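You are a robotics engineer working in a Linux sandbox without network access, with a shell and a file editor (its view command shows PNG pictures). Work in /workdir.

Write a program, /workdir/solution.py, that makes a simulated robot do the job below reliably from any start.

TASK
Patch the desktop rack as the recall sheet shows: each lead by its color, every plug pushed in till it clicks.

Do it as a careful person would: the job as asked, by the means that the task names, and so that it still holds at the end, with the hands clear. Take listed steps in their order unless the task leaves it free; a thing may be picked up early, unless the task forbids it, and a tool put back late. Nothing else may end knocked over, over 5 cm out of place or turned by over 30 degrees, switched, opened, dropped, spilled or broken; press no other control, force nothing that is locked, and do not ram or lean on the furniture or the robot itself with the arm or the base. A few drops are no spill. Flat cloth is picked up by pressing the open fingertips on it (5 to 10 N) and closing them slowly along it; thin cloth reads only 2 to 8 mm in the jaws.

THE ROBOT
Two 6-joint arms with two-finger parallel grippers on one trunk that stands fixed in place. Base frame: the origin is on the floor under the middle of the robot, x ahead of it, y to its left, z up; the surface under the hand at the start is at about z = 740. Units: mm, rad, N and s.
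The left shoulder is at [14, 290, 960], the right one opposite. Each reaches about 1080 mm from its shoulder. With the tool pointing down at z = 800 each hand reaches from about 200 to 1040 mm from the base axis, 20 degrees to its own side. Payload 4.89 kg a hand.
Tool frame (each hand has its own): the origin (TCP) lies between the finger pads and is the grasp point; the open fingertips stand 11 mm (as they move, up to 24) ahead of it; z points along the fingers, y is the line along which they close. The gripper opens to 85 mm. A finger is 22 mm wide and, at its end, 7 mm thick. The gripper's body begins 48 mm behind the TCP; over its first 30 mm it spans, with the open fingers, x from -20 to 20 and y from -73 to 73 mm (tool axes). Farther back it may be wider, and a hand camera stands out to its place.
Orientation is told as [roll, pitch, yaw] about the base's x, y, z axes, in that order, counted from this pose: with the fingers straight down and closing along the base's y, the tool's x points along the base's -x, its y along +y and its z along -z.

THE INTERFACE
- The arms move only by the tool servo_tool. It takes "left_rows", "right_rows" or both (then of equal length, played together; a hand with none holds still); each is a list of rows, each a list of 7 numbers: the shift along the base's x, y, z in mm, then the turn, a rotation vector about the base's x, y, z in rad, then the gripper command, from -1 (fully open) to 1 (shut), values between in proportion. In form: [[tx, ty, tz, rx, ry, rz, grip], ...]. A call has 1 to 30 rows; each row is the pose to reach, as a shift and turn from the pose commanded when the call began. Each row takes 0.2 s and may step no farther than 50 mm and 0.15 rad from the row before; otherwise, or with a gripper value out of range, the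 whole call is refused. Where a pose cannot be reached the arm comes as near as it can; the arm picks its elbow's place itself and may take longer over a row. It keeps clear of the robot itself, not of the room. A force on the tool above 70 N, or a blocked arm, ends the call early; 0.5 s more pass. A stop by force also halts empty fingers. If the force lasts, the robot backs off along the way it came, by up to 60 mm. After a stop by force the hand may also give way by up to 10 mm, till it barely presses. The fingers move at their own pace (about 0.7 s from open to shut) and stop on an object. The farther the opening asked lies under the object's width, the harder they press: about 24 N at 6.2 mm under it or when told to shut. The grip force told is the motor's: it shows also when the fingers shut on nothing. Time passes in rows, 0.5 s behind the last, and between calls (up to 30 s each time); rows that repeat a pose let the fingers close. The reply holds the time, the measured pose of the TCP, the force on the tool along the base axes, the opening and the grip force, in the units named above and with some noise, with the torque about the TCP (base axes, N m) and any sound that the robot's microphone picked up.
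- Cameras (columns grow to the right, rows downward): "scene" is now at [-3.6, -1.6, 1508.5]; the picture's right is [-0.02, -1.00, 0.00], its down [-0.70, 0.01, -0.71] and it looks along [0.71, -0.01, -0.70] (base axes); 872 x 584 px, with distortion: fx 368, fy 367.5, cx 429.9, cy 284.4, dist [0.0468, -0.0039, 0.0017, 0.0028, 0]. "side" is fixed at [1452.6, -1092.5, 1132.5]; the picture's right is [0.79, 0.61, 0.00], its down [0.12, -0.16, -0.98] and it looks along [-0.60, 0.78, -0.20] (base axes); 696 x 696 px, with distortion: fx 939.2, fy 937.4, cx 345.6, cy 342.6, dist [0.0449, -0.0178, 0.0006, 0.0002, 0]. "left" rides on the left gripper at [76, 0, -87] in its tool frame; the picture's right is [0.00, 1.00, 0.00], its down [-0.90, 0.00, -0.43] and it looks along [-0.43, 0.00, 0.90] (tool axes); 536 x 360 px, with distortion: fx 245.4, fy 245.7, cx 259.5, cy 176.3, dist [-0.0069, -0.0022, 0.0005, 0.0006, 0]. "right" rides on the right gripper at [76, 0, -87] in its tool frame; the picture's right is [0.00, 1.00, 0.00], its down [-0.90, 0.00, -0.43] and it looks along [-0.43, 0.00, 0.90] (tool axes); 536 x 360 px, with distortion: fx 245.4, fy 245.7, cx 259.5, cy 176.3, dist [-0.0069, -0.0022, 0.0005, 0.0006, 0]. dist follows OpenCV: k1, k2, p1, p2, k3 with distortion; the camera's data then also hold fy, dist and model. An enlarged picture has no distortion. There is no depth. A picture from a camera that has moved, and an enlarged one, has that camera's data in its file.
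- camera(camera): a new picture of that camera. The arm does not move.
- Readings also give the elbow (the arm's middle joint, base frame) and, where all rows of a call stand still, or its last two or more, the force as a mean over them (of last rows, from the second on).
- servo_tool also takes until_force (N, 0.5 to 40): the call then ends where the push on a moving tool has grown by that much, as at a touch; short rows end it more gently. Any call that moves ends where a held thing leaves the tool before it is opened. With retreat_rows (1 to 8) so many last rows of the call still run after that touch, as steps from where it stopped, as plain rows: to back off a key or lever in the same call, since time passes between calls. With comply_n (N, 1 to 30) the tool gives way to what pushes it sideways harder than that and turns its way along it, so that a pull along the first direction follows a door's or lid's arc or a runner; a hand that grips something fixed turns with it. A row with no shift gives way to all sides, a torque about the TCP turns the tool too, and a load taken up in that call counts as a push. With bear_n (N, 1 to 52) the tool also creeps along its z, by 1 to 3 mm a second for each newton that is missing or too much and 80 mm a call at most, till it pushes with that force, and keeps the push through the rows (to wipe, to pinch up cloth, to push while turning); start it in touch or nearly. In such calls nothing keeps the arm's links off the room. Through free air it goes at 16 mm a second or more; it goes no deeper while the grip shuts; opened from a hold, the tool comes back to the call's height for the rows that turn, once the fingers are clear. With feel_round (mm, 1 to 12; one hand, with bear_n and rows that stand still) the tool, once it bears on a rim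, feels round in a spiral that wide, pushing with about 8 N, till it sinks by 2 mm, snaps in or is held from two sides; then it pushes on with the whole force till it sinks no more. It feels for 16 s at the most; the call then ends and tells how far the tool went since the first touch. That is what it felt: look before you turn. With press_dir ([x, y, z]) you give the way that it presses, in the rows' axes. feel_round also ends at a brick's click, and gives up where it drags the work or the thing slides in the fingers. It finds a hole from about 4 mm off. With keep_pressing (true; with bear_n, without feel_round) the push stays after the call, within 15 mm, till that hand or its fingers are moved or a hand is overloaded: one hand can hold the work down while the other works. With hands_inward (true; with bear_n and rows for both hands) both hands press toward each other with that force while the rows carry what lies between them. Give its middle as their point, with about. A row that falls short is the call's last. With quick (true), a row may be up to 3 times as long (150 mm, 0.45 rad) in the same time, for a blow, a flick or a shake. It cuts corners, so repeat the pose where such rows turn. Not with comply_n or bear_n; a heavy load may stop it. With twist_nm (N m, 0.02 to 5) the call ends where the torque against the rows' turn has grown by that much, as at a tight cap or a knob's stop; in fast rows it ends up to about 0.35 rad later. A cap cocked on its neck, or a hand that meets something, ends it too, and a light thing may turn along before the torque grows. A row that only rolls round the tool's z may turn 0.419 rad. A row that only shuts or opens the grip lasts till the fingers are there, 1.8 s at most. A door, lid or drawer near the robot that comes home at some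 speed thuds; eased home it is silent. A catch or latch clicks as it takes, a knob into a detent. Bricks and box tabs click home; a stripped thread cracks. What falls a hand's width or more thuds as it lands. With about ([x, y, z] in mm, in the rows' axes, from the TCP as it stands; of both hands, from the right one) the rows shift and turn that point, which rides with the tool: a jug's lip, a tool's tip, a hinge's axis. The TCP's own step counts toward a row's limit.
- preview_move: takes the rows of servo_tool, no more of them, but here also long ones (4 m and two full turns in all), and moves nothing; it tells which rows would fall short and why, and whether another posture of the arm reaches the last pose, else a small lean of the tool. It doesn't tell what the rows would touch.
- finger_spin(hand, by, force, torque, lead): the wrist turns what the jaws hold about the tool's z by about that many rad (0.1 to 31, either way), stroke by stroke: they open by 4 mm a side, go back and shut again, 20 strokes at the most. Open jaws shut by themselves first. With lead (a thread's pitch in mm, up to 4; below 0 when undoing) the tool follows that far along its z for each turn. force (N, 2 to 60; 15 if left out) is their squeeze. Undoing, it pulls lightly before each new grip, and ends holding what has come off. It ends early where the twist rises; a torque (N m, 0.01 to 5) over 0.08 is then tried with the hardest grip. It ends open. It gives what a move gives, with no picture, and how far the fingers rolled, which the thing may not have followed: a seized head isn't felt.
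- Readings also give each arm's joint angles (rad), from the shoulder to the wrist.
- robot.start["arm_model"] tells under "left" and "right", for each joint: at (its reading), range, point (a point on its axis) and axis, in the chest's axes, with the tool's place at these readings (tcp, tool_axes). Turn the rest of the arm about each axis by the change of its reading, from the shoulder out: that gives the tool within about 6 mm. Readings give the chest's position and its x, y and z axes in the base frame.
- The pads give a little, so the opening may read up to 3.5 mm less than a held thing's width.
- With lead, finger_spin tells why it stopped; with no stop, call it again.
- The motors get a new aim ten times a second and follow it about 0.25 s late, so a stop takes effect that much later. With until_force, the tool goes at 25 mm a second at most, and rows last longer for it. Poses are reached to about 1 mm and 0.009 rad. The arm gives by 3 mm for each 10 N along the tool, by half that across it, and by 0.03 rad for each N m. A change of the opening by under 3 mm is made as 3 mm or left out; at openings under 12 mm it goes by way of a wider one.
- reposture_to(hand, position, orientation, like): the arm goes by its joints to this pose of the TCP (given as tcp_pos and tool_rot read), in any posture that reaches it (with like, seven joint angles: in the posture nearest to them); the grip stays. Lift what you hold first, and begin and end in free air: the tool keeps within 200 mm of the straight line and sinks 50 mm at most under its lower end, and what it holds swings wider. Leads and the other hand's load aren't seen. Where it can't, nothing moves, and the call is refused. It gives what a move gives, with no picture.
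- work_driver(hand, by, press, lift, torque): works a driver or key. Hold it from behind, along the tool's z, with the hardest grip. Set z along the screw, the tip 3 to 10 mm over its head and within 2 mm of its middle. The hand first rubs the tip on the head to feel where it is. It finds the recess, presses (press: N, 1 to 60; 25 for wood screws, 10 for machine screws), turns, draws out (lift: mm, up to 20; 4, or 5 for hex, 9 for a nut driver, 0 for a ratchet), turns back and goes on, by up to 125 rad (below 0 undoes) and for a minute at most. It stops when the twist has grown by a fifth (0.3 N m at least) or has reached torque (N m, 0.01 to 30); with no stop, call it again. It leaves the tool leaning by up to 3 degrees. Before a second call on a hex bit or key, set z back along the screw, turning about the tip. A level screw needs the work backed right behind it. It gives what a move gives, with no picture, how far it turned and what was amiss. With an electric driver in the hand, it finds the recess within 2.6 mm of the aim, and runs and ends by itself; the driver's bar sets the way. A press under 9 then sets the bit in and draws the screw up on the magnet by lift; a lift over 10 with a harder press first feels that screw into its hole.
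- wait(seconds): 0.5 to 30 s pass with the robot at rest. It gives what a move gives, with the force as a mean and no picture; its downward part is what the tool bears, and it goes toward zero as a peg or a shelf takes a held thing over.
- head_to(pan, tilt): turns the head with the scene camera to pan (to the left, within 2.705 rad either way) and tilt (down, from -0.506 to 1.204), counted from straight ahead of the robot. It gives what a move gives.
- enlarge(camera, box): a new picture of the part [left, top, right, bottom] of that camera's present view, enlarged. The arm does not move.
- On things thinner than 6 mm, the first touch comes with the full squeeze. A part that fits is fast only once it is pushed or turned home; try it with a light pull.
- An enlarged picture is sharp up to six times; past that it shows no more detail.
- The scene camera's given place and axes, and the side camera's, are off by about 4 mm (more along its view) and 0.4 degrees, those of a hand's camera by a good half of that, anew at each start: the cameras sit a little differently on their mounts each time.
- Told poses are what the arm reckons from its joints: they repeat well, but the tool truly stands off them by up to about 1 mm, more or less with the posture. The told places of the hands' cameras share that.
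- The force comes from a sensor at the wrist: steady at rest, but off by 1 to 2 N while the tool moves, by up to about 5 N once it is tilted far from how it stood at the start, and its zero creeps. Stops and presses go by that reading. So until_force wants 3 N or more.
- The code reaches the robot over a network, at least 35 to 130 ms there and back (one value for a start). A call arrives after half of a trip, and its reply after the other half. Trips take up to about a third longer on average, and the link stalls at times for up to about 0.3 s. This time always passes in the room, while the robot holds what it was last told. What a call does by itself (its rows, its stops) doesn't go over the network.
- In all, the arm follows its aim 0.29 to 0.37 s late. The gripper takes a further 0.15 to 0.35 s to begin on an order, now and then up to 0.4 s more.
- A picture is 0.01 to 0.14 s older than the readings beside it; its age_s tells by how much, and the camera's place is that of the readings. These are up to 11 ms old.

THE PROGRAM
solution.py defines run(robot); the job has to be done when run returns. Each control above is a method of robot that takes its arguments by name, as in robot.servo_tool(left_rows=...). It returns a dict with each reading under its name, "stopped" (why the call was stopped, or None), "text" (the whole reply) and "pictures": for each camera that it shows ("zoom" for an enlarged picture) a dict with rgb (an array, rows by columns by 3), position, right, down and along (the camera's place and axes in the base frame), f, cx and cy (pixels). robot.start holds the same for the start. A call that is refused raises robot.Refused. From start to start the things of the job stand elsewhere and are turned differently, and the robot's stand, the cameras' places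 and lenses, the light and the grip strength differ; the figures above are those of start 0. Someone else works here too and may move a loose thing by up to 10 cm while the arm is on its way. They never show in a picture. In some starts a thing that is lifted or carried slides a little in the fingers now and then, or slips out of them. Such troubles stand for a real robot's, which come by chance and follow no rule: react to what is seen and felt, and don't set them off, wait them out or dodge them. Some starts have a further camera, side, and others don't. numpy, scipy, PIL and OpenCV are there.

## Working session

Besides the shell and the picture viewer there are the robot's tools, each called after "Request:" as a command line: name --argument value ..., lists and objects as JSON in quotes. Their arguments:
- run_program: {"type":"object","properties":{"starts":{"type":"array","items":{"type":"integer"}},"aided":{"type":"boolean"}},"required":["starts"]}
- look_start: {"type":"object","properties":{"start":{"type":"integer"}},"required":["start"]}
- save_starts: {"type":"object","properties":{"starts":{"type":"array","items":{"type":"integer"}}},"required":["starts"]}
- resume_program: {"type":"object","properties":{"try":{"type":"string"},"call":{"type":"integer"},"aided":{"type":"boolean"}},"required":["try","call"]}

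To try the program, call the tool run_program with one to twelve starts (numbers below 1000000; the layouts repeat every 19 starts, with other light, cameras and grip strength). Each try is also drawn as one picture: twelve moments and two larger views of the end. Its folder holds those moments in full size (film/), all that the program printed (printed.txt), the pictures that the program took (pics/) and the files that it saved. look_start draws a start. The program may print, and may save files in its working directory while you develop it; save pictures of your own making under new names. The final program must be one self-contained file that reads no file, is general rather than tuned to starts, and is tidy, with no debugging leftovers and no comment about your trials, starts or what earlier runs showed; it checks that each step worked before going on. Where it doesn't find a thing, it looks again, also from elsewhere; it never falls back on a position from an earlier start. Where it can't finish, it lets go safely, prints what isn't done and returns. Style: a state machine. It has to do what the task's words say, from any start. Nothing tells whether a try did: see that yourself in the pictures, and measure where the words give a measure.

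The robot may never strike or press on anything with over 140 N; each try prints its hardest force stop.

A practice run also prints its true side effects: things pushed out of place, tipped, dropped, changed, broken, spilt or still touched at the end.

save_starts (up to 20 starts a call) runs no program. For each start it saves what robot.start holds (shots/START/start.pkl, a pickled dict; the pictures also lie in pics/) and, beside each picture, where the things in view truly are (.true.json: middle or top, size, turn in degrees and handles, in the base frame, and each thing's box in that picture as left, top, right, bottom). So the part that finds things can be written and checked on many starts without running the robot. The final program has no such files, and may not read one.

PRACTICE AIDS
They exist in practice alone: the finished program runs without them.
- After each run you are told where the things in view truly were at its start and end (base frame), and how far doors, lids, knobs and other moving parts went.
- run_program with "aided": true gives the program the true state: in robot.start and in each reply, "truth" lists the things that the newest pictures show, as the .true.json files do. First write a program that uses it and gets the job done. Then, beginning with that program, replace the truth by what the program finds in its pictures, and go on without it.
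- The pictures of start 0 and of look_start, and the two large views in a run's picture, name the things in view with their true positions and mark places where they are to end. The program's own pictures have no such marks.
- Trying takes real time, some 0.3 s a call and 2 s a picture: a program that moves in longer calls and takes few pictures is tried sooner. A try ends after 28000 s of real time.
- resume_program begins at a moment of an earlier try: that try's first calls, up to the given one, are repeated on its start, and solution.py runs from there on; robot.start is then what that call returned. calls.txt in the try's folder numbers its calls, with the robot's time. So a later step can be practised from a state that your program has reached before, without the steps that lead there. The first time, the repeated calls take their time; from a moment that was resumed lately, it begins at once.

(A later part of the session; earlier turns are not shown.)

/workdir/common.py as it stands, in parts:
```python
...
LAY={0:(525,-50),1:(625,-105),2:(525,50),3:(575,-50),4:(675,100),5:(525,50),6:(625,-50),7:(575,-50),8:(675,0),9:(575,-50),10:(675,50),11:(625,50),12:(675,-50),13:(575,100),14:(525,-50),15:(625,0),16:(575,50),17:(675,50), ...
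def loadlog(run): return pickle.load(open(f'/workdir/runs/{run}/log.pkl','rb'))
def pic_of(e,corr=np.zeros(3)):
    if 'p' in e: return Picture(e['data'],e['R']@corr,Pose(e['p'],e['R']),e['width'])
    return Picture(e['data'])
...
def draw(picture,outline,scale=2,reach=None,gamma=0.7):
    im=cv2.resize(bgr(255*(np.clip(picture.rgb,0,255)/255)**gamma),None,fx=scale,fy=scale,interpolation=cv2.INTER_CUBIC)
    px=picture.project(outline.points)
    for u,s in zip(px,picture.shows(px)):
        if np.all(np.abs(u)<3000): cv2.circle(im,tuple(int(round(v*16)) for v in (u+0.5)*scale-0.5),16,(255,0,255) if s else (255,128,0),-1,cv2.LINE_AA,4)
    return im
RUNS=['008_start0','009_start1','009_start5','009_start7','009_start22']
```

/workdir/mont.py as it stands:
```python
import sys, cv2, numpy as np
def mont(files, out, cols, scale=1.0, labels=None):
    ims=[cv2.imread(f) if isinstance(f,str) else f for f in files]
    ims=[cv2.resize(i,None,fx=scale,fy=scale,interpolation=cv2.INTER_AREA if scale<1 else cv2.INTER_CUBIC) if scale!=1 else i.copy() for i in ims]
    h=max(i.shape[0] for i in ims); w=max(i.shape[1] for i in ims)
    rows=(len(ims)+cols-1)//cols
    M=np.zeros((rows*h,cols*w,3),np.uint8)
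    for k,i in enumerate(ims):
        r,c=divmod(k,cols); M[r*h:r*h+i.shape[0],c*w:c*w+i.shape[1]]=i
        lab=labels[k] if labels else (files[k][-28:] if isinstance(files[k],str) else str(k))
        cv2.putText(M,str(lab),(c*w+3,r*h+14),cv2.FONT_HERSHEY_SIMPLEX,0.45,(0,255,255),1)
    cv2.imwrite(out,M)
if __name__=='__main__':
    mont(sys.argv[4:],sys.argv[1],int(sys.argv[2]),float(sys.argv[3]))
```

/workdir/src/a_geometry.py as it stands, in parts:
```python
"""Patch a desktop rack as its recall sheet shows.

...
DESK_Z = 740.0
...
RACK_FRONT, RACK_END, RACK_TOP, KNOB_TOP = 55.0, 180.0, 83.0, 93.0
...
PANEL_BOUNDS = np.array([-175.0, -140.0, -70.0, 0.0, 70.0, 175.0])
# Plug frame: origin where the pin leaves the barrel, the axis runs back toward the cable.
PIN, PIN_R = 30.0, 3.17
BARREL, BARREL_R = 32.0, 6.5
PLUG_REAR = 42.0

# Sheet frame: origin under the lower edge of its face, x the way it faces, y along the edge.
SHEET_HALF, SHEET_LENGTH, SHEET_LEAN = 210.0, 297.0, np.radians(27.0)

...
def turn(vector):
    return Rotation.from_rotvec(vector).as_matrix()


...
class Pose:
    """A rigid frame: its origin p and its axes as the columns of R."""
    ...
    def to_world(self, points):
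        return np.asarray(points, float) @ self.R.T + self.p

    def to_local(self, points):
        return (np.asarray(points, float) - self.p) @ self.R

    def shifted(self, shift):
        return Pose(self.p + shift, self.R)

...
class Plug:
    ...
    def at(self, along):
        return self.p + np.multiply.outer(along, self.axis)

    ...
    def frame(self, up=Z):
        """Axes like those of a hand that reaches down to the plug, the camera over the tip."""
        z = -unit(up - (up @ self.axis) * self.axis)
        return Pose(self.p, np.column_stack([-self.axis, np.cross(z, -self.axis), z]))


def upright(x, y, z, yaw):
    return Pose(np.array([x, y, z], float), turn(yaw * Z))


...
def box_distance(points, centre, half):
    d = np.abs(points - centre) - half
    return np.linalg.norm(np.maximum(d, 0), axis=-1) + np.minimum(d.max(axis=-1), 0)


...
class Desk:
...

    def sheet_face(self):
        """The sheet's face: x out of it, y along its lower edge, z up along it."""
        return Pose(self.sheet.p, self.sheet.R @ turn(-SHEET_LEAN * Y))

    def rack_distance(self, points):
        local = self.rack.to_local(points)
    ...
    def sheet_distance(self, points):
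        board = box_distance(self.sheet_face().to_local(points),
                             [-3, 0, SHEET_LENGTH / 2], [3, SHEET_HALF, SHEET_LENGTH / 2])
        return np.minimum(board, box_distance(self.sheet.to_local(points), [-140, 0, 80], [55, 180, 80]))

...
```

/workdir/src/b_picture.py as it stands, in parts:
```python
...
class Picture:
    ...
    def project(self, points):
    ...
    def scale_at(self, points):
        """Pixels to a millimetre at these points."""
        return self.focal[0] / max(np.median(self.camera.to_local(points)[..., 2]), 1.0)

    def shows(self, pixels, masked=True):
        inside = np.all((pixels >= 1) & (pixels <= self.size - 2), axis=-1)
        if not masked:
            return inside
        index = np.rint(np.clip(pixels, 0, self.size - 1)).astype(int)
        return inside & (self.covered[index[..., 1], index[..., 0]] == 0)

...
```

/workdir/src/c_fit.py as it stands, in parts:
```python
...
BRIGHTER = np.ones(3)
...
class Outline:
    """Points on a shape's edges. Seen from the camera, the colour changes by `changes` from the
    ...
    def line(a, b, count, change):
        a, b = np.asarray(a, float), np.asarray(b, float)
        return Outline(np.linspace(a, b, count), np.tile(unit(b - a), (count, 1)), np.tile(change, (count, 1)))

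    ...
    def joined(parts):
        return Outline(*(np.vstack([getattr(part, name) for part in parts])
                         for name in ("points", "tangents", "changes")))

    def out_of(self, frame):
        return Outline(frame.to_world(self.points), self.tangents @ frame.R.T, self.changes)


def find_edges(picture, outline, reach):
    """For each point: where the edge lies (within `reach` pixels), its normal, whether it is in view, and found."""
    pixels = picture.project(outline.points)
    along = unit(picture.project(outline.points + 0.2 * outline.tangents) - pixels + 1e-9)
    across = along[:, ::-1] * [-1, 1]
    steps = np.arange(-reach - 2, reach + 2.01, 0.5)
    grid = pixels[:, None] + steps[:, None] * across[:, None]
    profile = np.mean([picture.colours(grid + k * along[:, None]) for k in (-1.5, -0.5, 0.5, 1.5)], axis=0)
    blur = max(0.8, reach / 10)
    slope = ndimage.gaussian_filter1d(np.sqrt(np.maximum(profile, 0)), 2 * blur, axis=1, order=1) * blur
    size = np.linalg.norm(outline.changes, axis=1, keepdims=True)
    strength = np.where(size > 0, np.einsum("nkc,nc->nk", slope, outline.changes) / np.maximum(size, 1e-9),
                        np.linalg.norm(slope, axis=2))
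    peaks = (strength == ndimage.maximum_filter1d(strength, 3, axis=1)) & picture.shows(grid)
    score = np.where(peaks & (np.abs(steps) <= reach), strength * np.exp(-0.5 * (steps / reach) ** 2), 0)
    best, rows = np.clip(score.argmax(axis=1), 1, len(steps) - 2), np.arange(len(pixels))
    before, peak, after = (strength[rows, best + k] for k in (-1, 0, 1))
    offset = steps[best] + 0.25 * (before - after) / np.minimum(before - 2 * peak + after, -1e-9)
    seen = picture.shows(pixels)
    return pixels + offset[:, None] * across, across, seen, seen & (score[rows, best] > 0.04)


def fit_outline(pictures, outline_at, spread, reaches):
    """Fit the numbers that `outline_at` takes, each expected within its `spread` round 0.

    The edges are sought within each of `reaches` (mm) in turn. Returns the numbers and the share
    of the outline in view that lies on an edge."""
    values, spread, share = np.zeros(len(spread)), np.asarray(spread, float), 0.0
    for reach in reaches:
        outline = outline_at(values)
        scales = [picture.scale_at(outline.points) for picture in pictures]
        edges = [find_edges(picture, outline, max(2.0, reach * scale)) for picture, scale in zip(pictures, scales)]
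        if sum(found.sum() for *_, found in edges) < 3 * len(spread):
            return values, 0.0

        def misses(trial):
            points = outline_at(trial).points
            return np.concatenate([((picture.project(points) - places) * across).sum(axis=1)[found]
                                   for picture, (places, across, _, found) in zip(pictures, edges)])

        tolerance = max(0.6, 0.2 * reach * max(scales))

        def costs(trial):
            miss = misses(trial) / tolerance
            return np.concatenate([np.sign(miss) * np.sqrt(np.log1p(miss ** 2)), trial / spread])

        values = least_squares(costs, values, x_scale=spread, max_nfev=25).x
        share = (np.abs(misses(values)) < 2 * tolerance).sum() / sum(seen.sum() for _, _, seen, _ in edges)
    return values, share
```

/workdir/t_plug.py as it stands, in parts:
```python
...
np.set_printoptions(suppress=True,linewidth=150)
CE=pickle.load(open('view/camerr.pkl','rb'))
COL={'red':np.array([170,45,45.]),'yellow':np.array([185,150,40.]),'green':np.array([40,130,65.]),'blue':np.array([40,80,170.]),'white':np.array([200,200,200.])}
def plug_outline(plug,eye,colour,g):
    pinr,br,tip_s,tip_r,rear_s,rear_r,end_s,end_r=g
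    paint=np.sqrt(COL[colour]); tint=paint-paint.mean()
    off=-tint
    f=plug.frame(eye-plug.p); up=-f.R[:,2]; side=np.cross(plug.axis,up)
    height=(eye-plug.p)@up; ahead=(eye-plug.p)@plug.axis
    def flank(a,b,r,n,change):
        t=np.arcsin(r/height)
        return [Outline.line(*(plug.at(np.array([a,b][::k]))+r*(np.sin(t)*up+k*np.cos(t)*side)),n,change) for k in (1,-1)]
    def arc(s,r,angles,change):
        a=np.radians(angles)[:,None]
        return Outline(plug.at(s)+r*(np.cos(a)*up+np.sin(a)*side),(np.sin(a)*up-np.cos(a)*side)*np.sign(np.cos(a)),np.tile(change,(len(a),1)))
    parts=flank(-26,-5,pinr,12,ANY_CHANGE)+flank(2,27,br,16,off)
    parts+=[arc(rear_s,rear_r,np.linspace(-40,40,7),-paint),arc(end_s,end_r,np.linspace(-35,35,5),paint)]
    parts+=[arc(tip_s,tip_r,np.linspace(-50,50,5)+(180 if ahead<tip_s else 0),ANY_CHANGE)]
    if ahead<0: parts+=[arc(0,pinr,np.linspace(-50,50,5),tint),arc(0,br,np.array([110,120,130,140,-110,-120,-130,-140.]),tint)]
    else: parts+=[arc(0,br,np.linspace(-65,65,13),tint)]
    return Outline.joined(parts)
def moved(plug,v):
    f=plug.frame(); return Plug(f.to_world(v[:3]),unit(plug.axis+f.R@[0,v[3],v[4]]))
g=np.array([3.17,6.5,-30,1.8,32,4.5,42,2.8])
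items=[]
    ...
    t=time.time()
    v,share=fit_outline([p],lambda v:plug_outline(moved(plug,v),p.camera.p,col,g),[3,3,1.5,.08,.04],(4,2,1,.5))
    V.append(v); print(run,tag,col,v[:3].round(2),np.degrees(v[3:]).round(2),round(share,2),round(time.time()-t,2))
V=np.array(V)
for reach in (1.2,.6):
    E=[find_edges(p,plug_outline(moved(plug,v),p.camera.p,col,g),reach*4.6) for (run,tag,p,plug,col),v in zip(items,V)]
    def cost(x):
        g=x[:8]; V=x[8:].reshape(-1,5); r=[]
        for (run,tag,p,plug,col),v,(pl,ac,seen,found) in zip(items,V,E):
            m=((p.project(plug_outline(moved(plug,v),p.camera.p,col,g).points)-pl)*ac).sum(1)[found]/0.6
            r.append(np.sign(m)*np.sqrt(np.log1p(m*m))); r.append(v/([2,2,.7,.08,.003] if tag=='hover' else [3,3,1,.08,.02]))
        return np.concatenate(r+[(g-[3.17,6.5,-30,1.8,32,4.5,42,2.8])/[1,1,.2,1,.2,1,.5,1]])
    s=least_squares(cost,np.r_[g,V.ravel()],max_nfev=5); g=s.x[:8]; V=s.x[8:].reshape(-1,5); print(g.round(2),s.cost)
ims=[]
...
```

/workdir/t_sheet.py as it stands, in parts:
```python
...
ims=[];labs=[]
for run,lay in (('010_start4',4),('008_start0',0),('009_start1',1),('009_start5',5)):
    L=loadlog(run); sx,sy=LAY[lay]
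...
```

View /workdir/view/m.png

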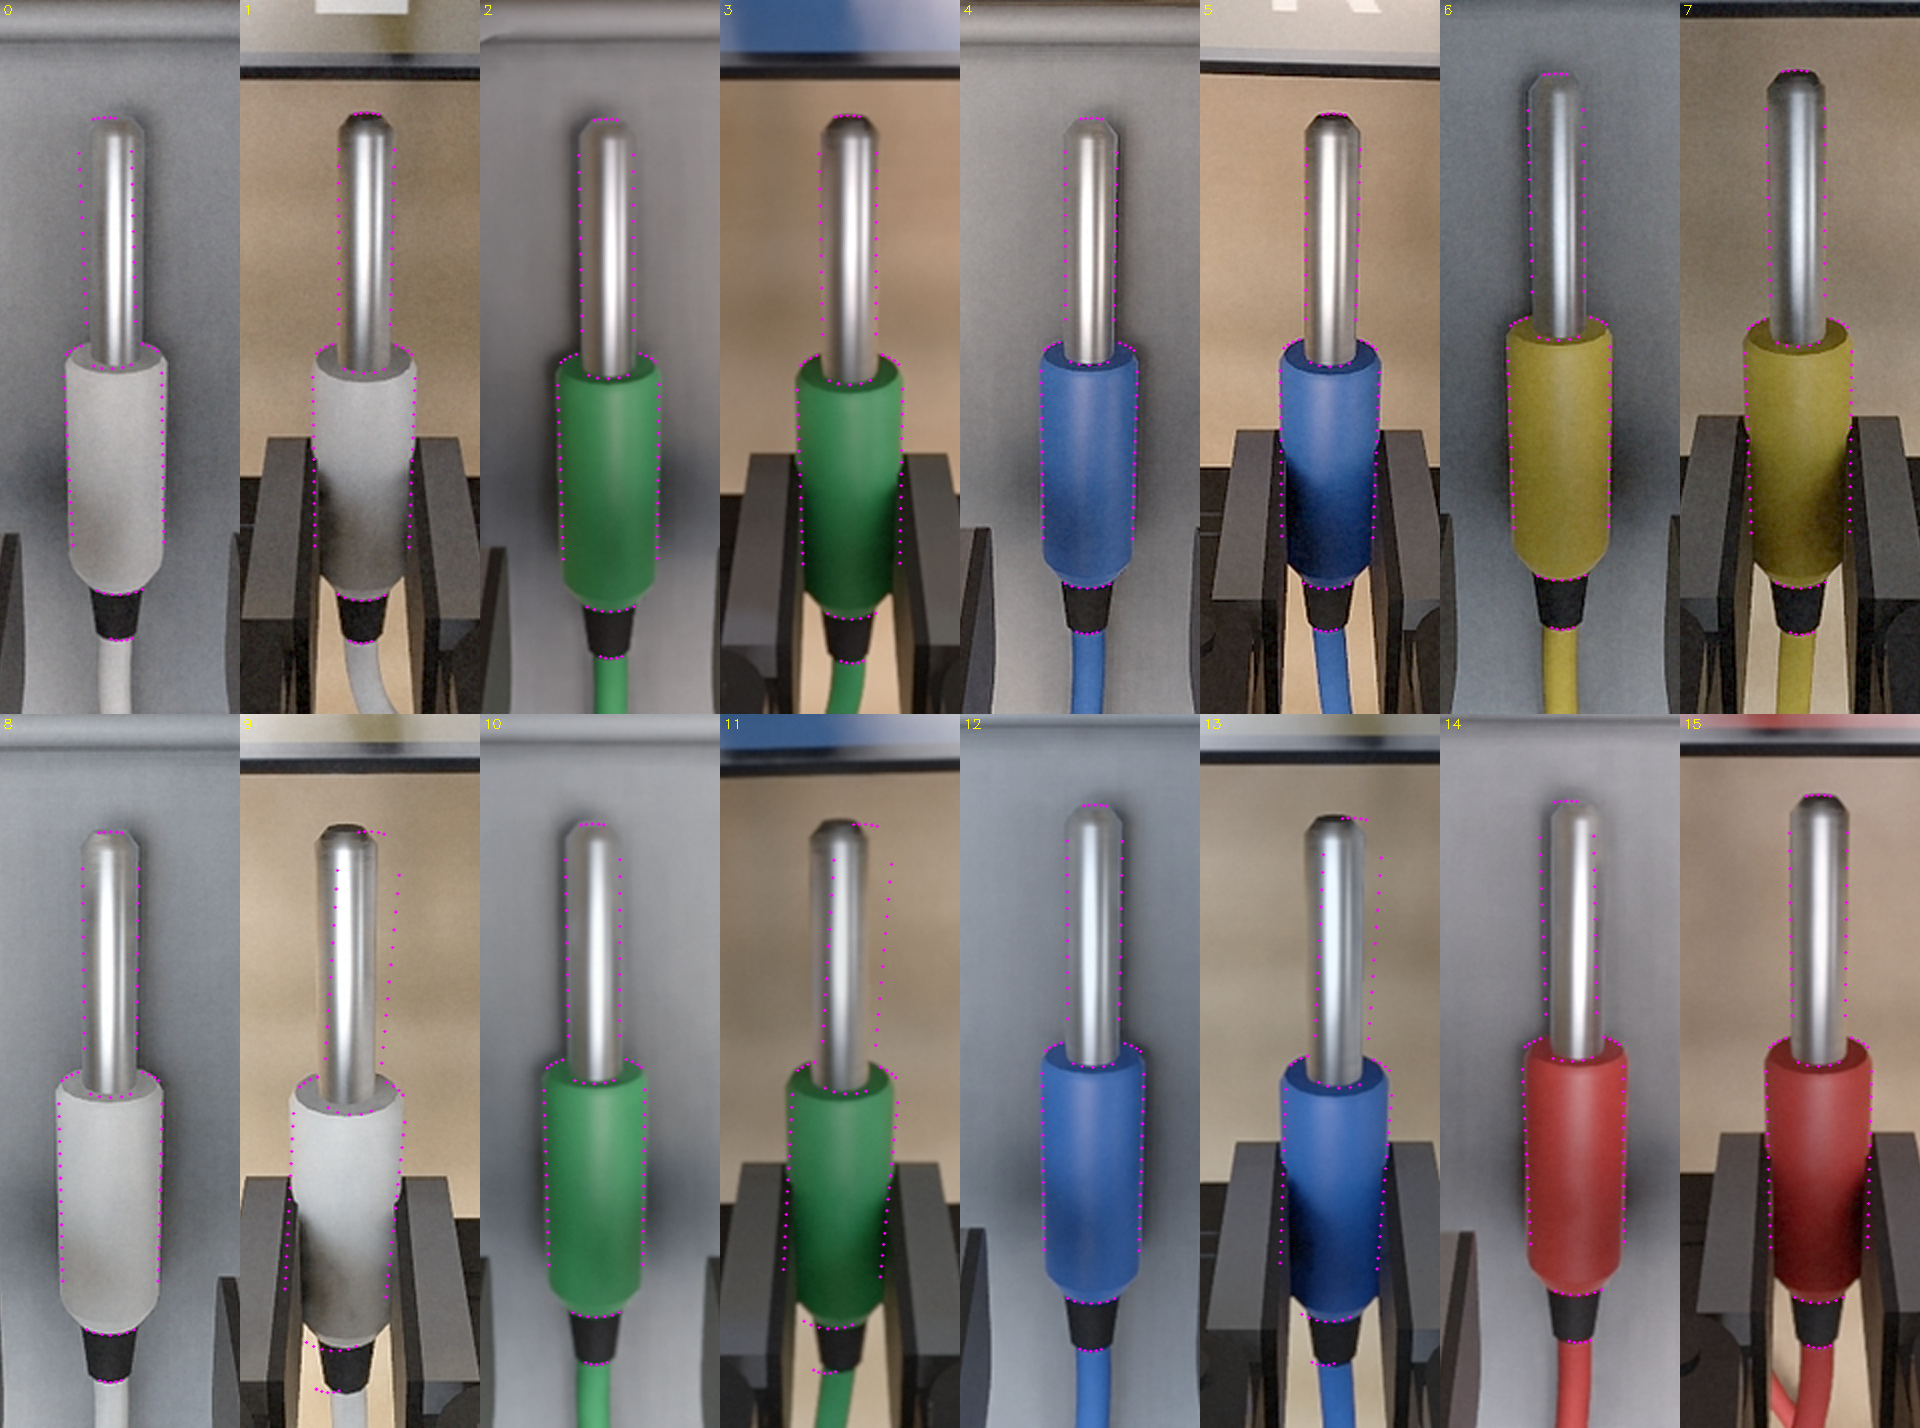

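```bash
cd /workdir && python3 - <<'EOF'
s=open('t_plug.py').read()
s=s.replace("def plug_outline(plug,eye,colour,g):\n    pinr,br,tip_s,tip_r,rear_s,rear_r,end_s,end_r=g","def plug_outline(plug,eye,colour,g,pin=True):\n    pinr,br,tip_s,tip_r,rear_s,rear_r,end_s,end_r,face_r,rel_r,junc=g")
s=s.replace("""    def flank(a,b,r,n,change):
        t=np.arcsin(r/height)
        return [Outline.line(*(plug.at(np.array([a,b][::k]))+r*(np.sin(t)*up+k*np.cos(t)*side)),n,change) for k in (1,-1)]""",
"""    def flank(a,b,r,n,change):
        r=np.broadcast_to(r,2)[:,None]; t=np.arcsin((r[0]+(r[1]-r[0])*(ahead-a)/(b-a))/height)
        return [Outline.line(*(plug.at(np.array([a,b]))+r*(np.sin(t)*up+k*np.cos(t)*side))[::k],n,change) for k in (1,-1)]""")
s=s.replace("parts=flank(-26,-5,pinr,12,ANY_CHANGE)+flank(2,27,br,16,off)","parts=(flank(-26,-5,pinr,12,ANY_CHANGE) if pin else [])+flank(2,27,br,16,off)+flank(37,41,[rel_r,end_r],4,BRIGHTER)")
s=s.replace("arc(0,br,np.array","arc(0,face_r,np.array").replace("arc(0,br,np.lins","arc(0,face_r,np.lins").replace("arc(0,pinr,","arc(junc,pinr,")
s=s.replace("g=np.array([3.17,6.5,-30,1.8,32,4.5,42,2.8])","g=np.array([3.1,6.22,-29.8,1.65,32.2,4.7,41.6,2.5,5.9,3.0,0]); g0=g.copy()")
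s=s.replace("""    v,share=fit_outline([p],lambda v:plug_outline(moved(plug,v),p.camera.p,col,g),[3,3,1.5,.08,.04],(4,2,1,.5))""",
"""    v,share=fit_outline([p],lambda v:plug_outline(moved(plug,v),p.camera.p,col,g,False),[3,3,1.5,.08,.04],(4,2,1,.5))
    dv,share=fit_outline([p],lambda u:plug_outline(moved(plug,v+u),p.camera.p,col,g),[1,1,1.5,.02,.03],(.6,.4)); v=v+dv""")
s=s.replace("for reach in (1.2,.6):","for reach in (.8,.5,.5):").replace("g=x[:8]; V=x[8:]","g=x[:11]; V=x[11:]").replace("g=s.x[:8]; V=s.x[8:]","g=s.x[:11]; V=s.x[11:]")
s=s.replace("(g-[3.17,6.5,-30,1.8,32,4.5,42,2.8])/[1,1,.2,1,.2,1,.5,1]","(g-[3.17,6.25,-30,1.8,32,4.5,42,2.8,6,3,0])/[1,1,.3,1,.3,1,.5,1,1,1,.1]")
open('t_plug.py','w').write(s)
EOF
python3 t_plug.py
```

```text
008_start0 hover white [ 1.13 -0.6  -3.43] [-0.01  3.78] 0.86 1.09
008_start0 held white [-0.27  0.21  2.1 ] [-0.37 -1.23] 0.8 0.59
008_start0 hover green [-0.17  0.04 -0.38] [ 0.47 -0.14] 0.87 0.38
008_start0 held green [-0.57 -0.88  1.03] [ 0.71 -1.43] 0.79 0.51
009_start1 hover blue [ 0.75 -0.93 -0.34] [-0.17  0.09] 0.87 0.43
009_start1 held blue [0.07 0.1  0.9 ] [-0.51 -0.6 ] 0.93 0.41
009_start1 hover yellow [ 0.26  0.6  -1.46] [0.74 0.33] 0.9 0.44
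009_start1 held yellow [-0.55  0.23  0.76] [ 0.11 -1.29] 0.9 0.36
009_start5 hover white [ 0.73  0.37 -2.28] [-0.27  2.58] 0.85 0.63
009_start5 held white [0.11 1.13 1.27] [ 0.38 -1.52] 0.76 0.62
009_start5 hover green [ 0.59 -1.34  0.31] [ 0.15 -0.2 ] 0.9 0.6
009_start5 held green [ 0.02 -0.35  0.67] [ 0.19 -0.35] 0.77 0.44
009_start7 hover blue [-0.23 -0.17  0.3 ] [-0.3 -0.7] 0.87 0.49
009_start7 held blue [-0.55  0.7   1.03] [-0.22 -0.9 ] 0.81 0.36
009_start7 hover red [ 0.38  0.05 -0.26] [ 0.24 -0.39] 0.88 0.68
009_start7 held red [-0.05  0.07  1.03] [ 0.13 -0.7 ] 0.8 0.57
009_start22 hover blue [-0.14  1.23 -0.41] [-0.31 -0.15] 0.9 0.53
009_start22 held blue [-0.61 -0.44  0.64] [-0.34 -0.97] 0.8 0.49
009_start22 hover green [ 0.87 -0.33  0.82] [ 0.65 -0.63] 0.93 0.47
009_start22 held green [0.39 1.1  1.78] [ 0.84 -0.82] 0.81 0.44
[  3.08   6.2  -29.5    1.53  32.75   4.55  41.51   2.89   5.56   3.34   0.12] 610.1982891329175
[  3.09   6.2  -29.5    1.5   32.85   4.5   41.57   2.9    5.57   3.35   0.12] 477.6650249249611
[  3.1    6.2  -29.44   1.63  32.84   4.52  41.58   2.91   5.56   3.35   0.12] 466.99041846517156
008_start0 hover white [ 0.64 -0.51 -0.04] [-0.05  0.09]
008_start0 held white [0.44 0.23 1.09] [-0.07 -0.2 ]
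008_start0 hover green [ 0.18  0.03 -0.46] [0.29 0.04]
008_start0 held green [ 0.01 -0.93  0.36] [ 0.56 -0.45]
009_start1 hover blue [ 0.75 -0.91  0.22] [-0.22  0.05]
009_start1 held blue [0.64 0.25 0.23] [-0.32  0.25]
009_start1 hover yellow [ 0.03  0.48 -0.29] [ 0.49 -0.06]
009_start1 held yellow [-0.06  0.15  0.23] [-0.27 -0.56]
009_start5 hover white [ 1.21  0.44 -0.78] [-0.15 -0.01]
009_start5 held white [0.79 1.14 0.32] [-0.14 -0.45]
009_start5 hover green [ 0.97 -1.35  0.13] [0.04 0.04]
009_start5 held green [ 0.52 -0.36  0.11] [0.13 0.39]
009_start7 hover blue [ 0.21 -0.17 -0.21] [-0.18  0.01]
009_start7 held blue [0.06 0.72 0.31] [0.06 0.06]
009_start7 hover red [ 0.51  0.04 -0.07] [ 0.11 -0.01]
009_start7 held red [0.48 0.02 0.42] [-0.04  0.17]
009_start22 hover blue [ 0.11  1.24 -0.33] [-0.29  0.03]
009_start22 held blue [-0.01 -0.42 -0.06] [-0.13 -0.05]
009_start22 hover green [ 1.36 -0.34  0.32] [0.49 0.01]
009_start22 held green [1.02 1.01 1.01] [0.55 0.18]
```

View /workdir/view/m.png

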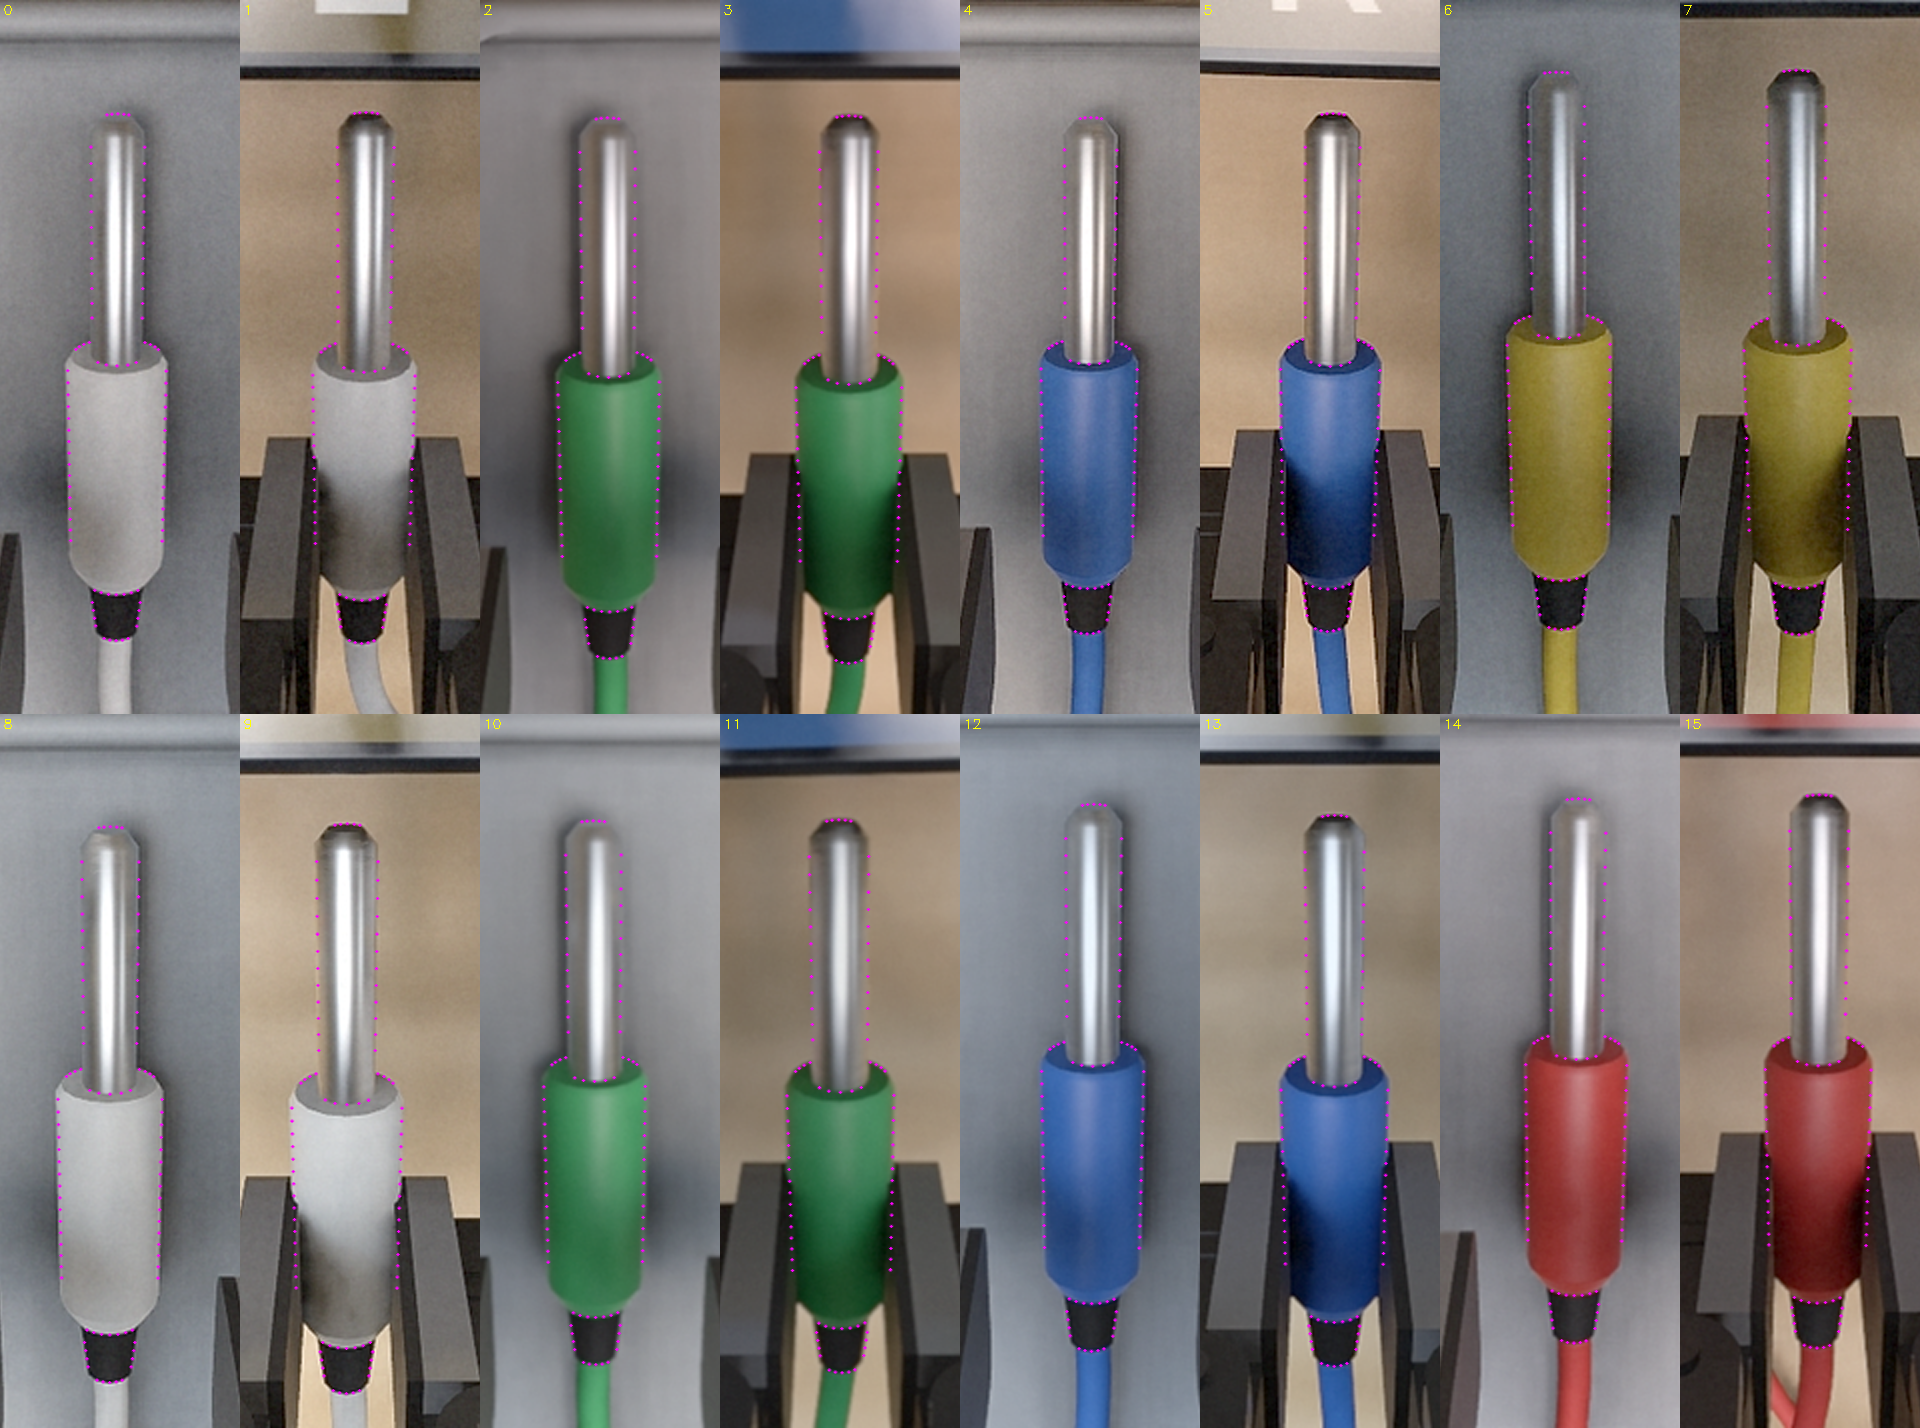

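```bash
cd /workdir && python3 - <<'EOF'
p='/workdir/src/c_fit.py'; s=open(p).read()
a=s.index('def fit_outline')
s=s[:a]+'''def fit_outline(pictures, outline_at, spread, reaches, start=None):
    """Fit the numbers of `outline_at(numbers, eye)`, each expected within its `spread` round 0.

    The edges are sought within each of `reaches` (mm) in turn. Returns the numbers and the share
    of the outline in view that lies on an edge."""
    spread, share = np.asarray(spread, float), 0.0
    values = np.zeros(len(spread)) if start is None else start
    for reach in reaches:
        views = []
        for picture in pictures:
            outline = outline_at(values, picture.camera.p)
            pixels = max(2.0, reach * picture.scale_at(outline.points))
            views.append((picture, max(0.6, 0.2 * pixels), *find_edges(picture, outline, pixels)))
        if sum(found.sum() for *_, found in views) < 3 * len(spread):
            return values, 0.0

        def misses(trial):
            parts = []
            for picture, tolerance, places, across, _, found in views:
                offsets = picture.project(outline_at(trial, picture.camera.p).points) - places
                parts.append((offsets * across).sum(axis=1)[found] / tolerance)
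            return np.concatenate(parts)

        def costs(trial):
            miss = misses(trial)
            return np.concatenate([np.sign(miss) * np.sqrt(np.log1p(miss ** 2)), trial / spread])

        values = least_squares(costs, values, x_scale=spread, ftol=1e-3, max_nfev=20).x
        share = (np.abs(misses(values)) < 2).sum() / sum(seen.sum() for *_, seen, _ in views)
    return values, share
'''
s=s.replace("score = np.where(peaks & (np.abs(steps) <= reach), strength * np.exp(-0.5 * (steps / reach) ** 2), 0)","score = np.where(peaks & (np.abs(steps) <= reach), strength * np.exp(-(steps / reach) ** 2), 0)")
open(p,'w').write(s)
p='/workdir/src/a_geometry.py'; s=open(p).read()
s=s.replace("PIN, PIN_R = 30.0, 3.17\nBARREL, BARREL_R = 32.0, 6.5\nPLUG_REAR = 42.0","PIN, PIN_R = 29.6, 3.1\nBARREL, BARREL_R = 32.7, 6.2\nPLUG_REAR = 41.5")
s=s.replace("SHEET_HALF, SHEET_LENGTH, SHEET_LEAN = 210.0, 297.0, np.radians(27.0)","SHEET_HALF, SHEET_LENGTH, SHEET_SLOPE = 210.0, 306.0, np.radians(60.0)")
s=s.replace('''    def sheet_face(self):
        """The sheet's face: x out of it, y along its lower edge, z up along it."""
        return Pose(self.sheet.p, self.sheet.R @ turn(-SHEET_LEAN * Y))

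''','')
s=s.replace('''        board = box_distance(self.sheet_face().to_local(points),
                             [-3, 0, SHEET_LENGTH / 2], [3, SHEET_HALF, SHEET_LENGTH / 2])
        return np.minimum(board, box_distance(self.sheet.to_local(points), [-140, 0, 80], [55, 180, 80]))''','''        local = self.sheet.to_local(points)
        board = box_distance(local @ turn(SHEET_SLOPE * Y),
                             [-SHEET_LENGTH / 2, 0, -3], [SHEET_LENGTH / 2, SHEET_HALF, 3])
        return np.minimum(board, box_distance(local, [-140, 0, 80], [55, 180, 80]))''')
s=s.replace('''    def shifted(self, shift):''','''    def carrying(self, other):
        return Pose(self.to_world(other.p), self.R @ other.R)

    def shifted(self, shift):''')
open(p,'w').write(s)
EOF
cat > src/e_sight.py <<'EOF'
# ---------------------------------------------------------------- seeing the rack and the sheet

PANEL_COLOURS = np.array([[150, 45, 45], [45, 80, 150], [50, 115, 75], [55, 55, 62], [120, 100, 50]], float)
LEAD_COLOURS = {"red": (170, 45, 45), "yellow": (190, 160, 45), "green": (45, 135, 70),
                "blue": (45, 85, 175), "white": (200, 200, 200)}


def tint(rgb):
    """A colour without its grey part."""
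    root = np.sqrt(np.maximum(rgb, 0))
    return root - root.mean(axis=-1, keepdims=True)


def hue(rgb):
    """The tint at a length of nearly 1, fading to 0 for grey."""
    colour = tint(rgb)
    return colour / (np.linalg.norm(colour, axis=-1, keepdims=True) + 0.7)


@dataclass
class Band:
    """The row of coloured panels that the rack's top and the sheet both bear."""
    plane: Pose
    bounds: np.ndarray
    low: float
    high: float
    rim: float
    beyond: np.ndarray

    def samples(self):
        """Points in and round each panel, with weights that add up to nothing on an even colour."""
        points, weights = [], []
        for colour, a, b in zip(PANEL_COLOURS, self.bounds, self.bounds[1:]):
            inside = list(itertools.product(np.linspace(self.low + 5, self.high - 5, 4), (a + 6, b - 6)))
            around = (list(itertools.product((self.low - 9, self.high + 9), (a + 8, b - 8)))
                      + list(itertools.product((self.low + 30, self.high - 30), (a - 7, b + 7))))
            points += [(x, y, 0) for x, y in inside + around]
            weights += [hue(colour)] * len(inside) + [-hue(colour)] * len(around)
        return self.plane.to_world(points), np.array(weights) / np.sum(np.square(weights)) * 2

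    def outline(self):
        parts = [Outline.line([self.low + 4, y, 0], [self.high - 4, y, 0], 22, tint(a) - tint(b))
                 for a, b, y in zip(PANEL_COLOURS, PANEL_COLOURS[1:], self.bounds[1:])]
        corners = [(self.low, self.bounds[0]), (self.high, self.bounds[0]),
                   (self.high, self.bounds[-1]), (self.low, self.bounds[-1])]
        for a, b, count in zip(corners, corners[1:] + corners[:1], (16, 60, 16, 30)):
            parts.append(Outline.line([*a, 0], [*b, 0], count, self.beyond))
        return Outline.joined(parts).out_of(self.plane)

    def find(self, picture, xs, ys, yaws):
        """The frame on the desk that matches the picture's colours best, and how well (0 to 1)."""
        points, weights = self.samples()
        hues = hue(cv2.GaussianBlur(picture.rgb, (0, 0), 1.0))
        best = (None, -1.0)
        for yaw, x in itertools.product(yaws, xs):
            pixels = picture.project(upright(x, 0, DESK_Z, yaw).to_world(points) + ys[:, None, None] * Y)
            index = np.rint(np.clip(pixels, 0, picture.size - 1)).astype(int)
            scores = np.einsum("nkc,kc,nk->n", hues[index[..., 1], index[..., 0]], weights, picture.shows(pixels))
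            if scores.max() > best[1]:
                best = (upright(x, ys[scores.argmax()], DESK_Z, yaw), scores.max())
        return best

    def fit(self, picture, frame, reaches, height=0.7):
        """The frame moved onto the picture's edges, and the share of them that fits."""
        outline = self.outline()

        def moved(values):
            return Pose(frame.p + values[:3], turn(values[3] * Z) @ frame.R)

        values, share = fit_outline([picture], lambda values, eye: outline.out_of(moved(values)),
                                    [reaches[0], reaches[0], height, reaches[0] / 150], reaches)
        return moved(values), share


RACK_BAND = Band(Pose(RACK_TOP * Z, np.eye(3)), PANEL_BOUNDS, -53.0, 53.0, 2.0, -BRIGHTER)
SHEET_BAND = Band(Pose(np.zeros(3), turn(SHEET_SLOPE * Y)), PANEL_BOUNDS * 1.13, -265.0, -178.0, 0.0, BRIGHTER)
EOF
cat > t_rack.py <<'EOF'
from common import *
np.set_printoptions(suppress=True,linewidth=150)
CE=pickle.load(open('view/camerr.pkl','rb'))
ims=[]
for run in RUNS+['010_start4']:
    L=loadlog(run); tr=[t for e in L for t in e['truth'] if t['name']=='desktop rack']; print(run,tr[0]['centre'] if tr else None,tr[0]['yaw'] if tr else None, LAY[int(run.split('start')[1])%19])
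    rack=None
    for e in L:
        if 'p' not in e: continue
        p=pic_of(e,CE.get((run,e['hand']),np.zeros(3))[:3])
        if e['tag'] in('lookout','rack'):
            t=time.time(); f,sc=RACK_BAND.find(p,np.arange(500,1000,8.),np.arange(-300,300,6.),np.radians([-12,-6,0,6,12])); t1=time.time()-t
            rack,share=RACK_BAND.fit(p,f,(12,6,3,1.5)); print('  ',e['tag'],round(sc,2),f.p,rack.p.round(1),np.degrees(np.arctan2(rack.R[1,0],rack.R[0,0])).round(2),round(share,2),round(t1,1),round(time.time()-t,1))
        elif e['tag'] in('look','pre'):
            r,share=RACK_BAND.fit(p,rack,(6,3,1.5,.8)); print('  ',e['tag'],e['hand'],r.p.round(1),np.degrees(np.arctan2(r.R[1,0],r.R[0,0])).round(2),round(share,2))
            if e['tag']=='look': ims.append(draw(p,RACK_BAND.outline().out_of(r),1.7)[:260])
        elif e['tag']=='sheet':
            f,sc=SHEET_BAND.find(p,rack.p[0]+np.arange(-200,-30,6.),rack.p[1]+np.arange(-100,100,6.),np.radians([-12,-6,0,6,12]))
            s,share=SHEET_BAND.fit(p,f,(12,6,3,1.5),3); print('  ',e['tag'],round(sc,2),f.p,s.p.round(1),np.degrees(np.arctan2(s.R[1,0],s.R[0,0])).round(2),round(share,2))
mont(ims,'view/m.png',2)
EOF
python3 t_rack.py
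```

```text
008_start0 [720.0, -44.0, 786.0] 88.0 (525, -50)
   lookout 0.81 [716. -42. 740.] [716.1 -42.6 739.4] -2.46 0.7 0.8 0.8
   lookout 0.48 [716. -48. 740.] [718.6 -45.2 738.4] -1.72 0.75 0.5 0.5
   rack 0.69 [716. -42. 740.] [716.7 -44.1 738. ] -2.32 0.76 0.5 0.5
   sheet 0.82 [630.7352128  -54.10299535 740.        ] [633.7 -52.4 745.1] -0.06 0.82
   look left [720.4 -44.6 736.8] -2.16 0.98
   pre left [718.4 -44.  737.1] -2.98 0.7
   look right [720.9 -44.1 738. ] -2.09 0.83
   pre right [719.4 -44.3 737.8] -2.11 0.92
009_start1 [790.0, -100.0, 786.0] 90.0 (625, -105)
   lookout 0.63 [ 788. -102.  740.] [ 781.9 -101.2  740.6] -0.61 0.78 0.7 0.8
   lookout 0.72 [788. -96. 740.] [786.6 -98.8 739.2] -0.29 0.76 0.6 0.6
   rack 0.79 [788. -96. 740.] [788.1 -99.1 739.4] -0.22 0.75 0.5 0.5
   rack 0.47 [ 820. -102.  740.] [821.9 -99.4 739.2] -0.78 0.62 0.5 0.5
   sheet 0.79 [ 723.86976859 -109.44732622  740.        ] [ 730.2 -110.1  745.2] -0.69 0.87
   look left [826.2 -99.7 739.8] -0.72 0.58
   pre left [816.5 -97.2 739.2] -1.21 0.55
   look right [818.7 -99.9 738.5] 2.13 0.34
   pre right [820.6 -99.7 738.5] -0.14 0.51
009_start5 [701.0, 54.0, 786.0] 88.0 (525, 50)
   lookout 0.73 [692.  54. 740.] [698.7  55.6 738.8] -1.97 0.81 0.7 0.7
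   lookout 0.61 [700.  48. 740.] [697.8  52.  738.1] -1.33 0.72 0.7 0.8
   rack 0.68 [700.  48. 740.] [696.2  51.9 737.4] -1.88 0.72 0.8 0.8
   sheet 0.88 [628.24344683  47.93745535 740.        ] [631.2  48.6 743.6] -0.08 0.78
   look left [701.   54.1 737.5] -1.52 0.97
   pre left [700.9  54.1 738. ] -1.44 0.87
   look right [696.9  53.3 737.7] -0.03 0.66
   pre right [697.1  53.1 737.4] -0.66 0.83
009_start7 [761.0, -46.0, 786.0] 90.0 (575, -50)
   lookout 0.76 [756. -42. 740.] [755.9 -44.7 739.4] -0.53 0.72 0.7 0.7
   lookout 0.7 [756. -48. 740.] [756.8 -47.8 737.7] 0.12 0.74 0.7 0.8
   rack 0.83 [756. -48. 740.] [756.4 -47.  737.2] 0.04 0.72 0.7 0.7
   rack 0.6 [788. -48. 740.] [796.3 -47.9 738. ] -2.4 0.49 0.8 0.8
   sheet 0.9 [680.31491752 -45.89136566 740.        ] [681.2 -47.2 745. ] 0.23 0.88
   look left [806.7 -45.  739.3] -0.64 0.37
   pre left [796.1 -46.9 738. ] -0.55 0.58
   look right [790.2 -45.7 737.1] -0.94 0.44
   pre right [801.8 -46.1 737.6] -3.36 0.21
009_start22 [740.0, -50.0, 786.0] 90.0 (575, -50)
   lookout 0.81 [740. -48. 740.] [737.7 -48.3 739.9] -0.53 0.78 0.7 0.8
   lookout 0.61 [732. -48. 740.] [733.6 -50.2 738.7] 0.54 0.82 0.8 0.8
   rack 0.65 [732. -48. 740.] [734.  -49.5 738.4] 0.23 0.73 0.7 0.7
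   rack 0.52 [740. -48. 740.] [736.7 -49.8 738.2] 0.3 0.98 0.8 0.9
   sheet 0.9 [680.74510392 -47.82179977 740.        ] [684.1 -48.2 744.2] 0.33 0.87
   look left [738.9 -49.5 737.5] -0.79 0.79
   pre left [738.1 -49.5 738.2] -1.02 0.71
   look right [739.4 -50.2 738.3] 0.25 0.77
   pre right [738.4 -50.5 738.3] 0.25 0.89
010_start4 [840.0, 100.0, 786.0] 90.0 (675, 100)
   lookout 0.78 [844. 102. 740.] [838.  100.4 738.4] -0.39 0.8 0.8 0.8
   lookout 0.79 [836. 102. 740.] [836.8 101.1 737.6] -0.28 0.73 0.6 0.6
   sheet 0.95 [774.75387253  97.10613836 740.        ] [776.4  95.6 741.2] -0.16 0.8
   sheet 0.81 [780.75387253  97.10613836 740.        ] [778.6  97.6 741.5] -0.09 0.8
```

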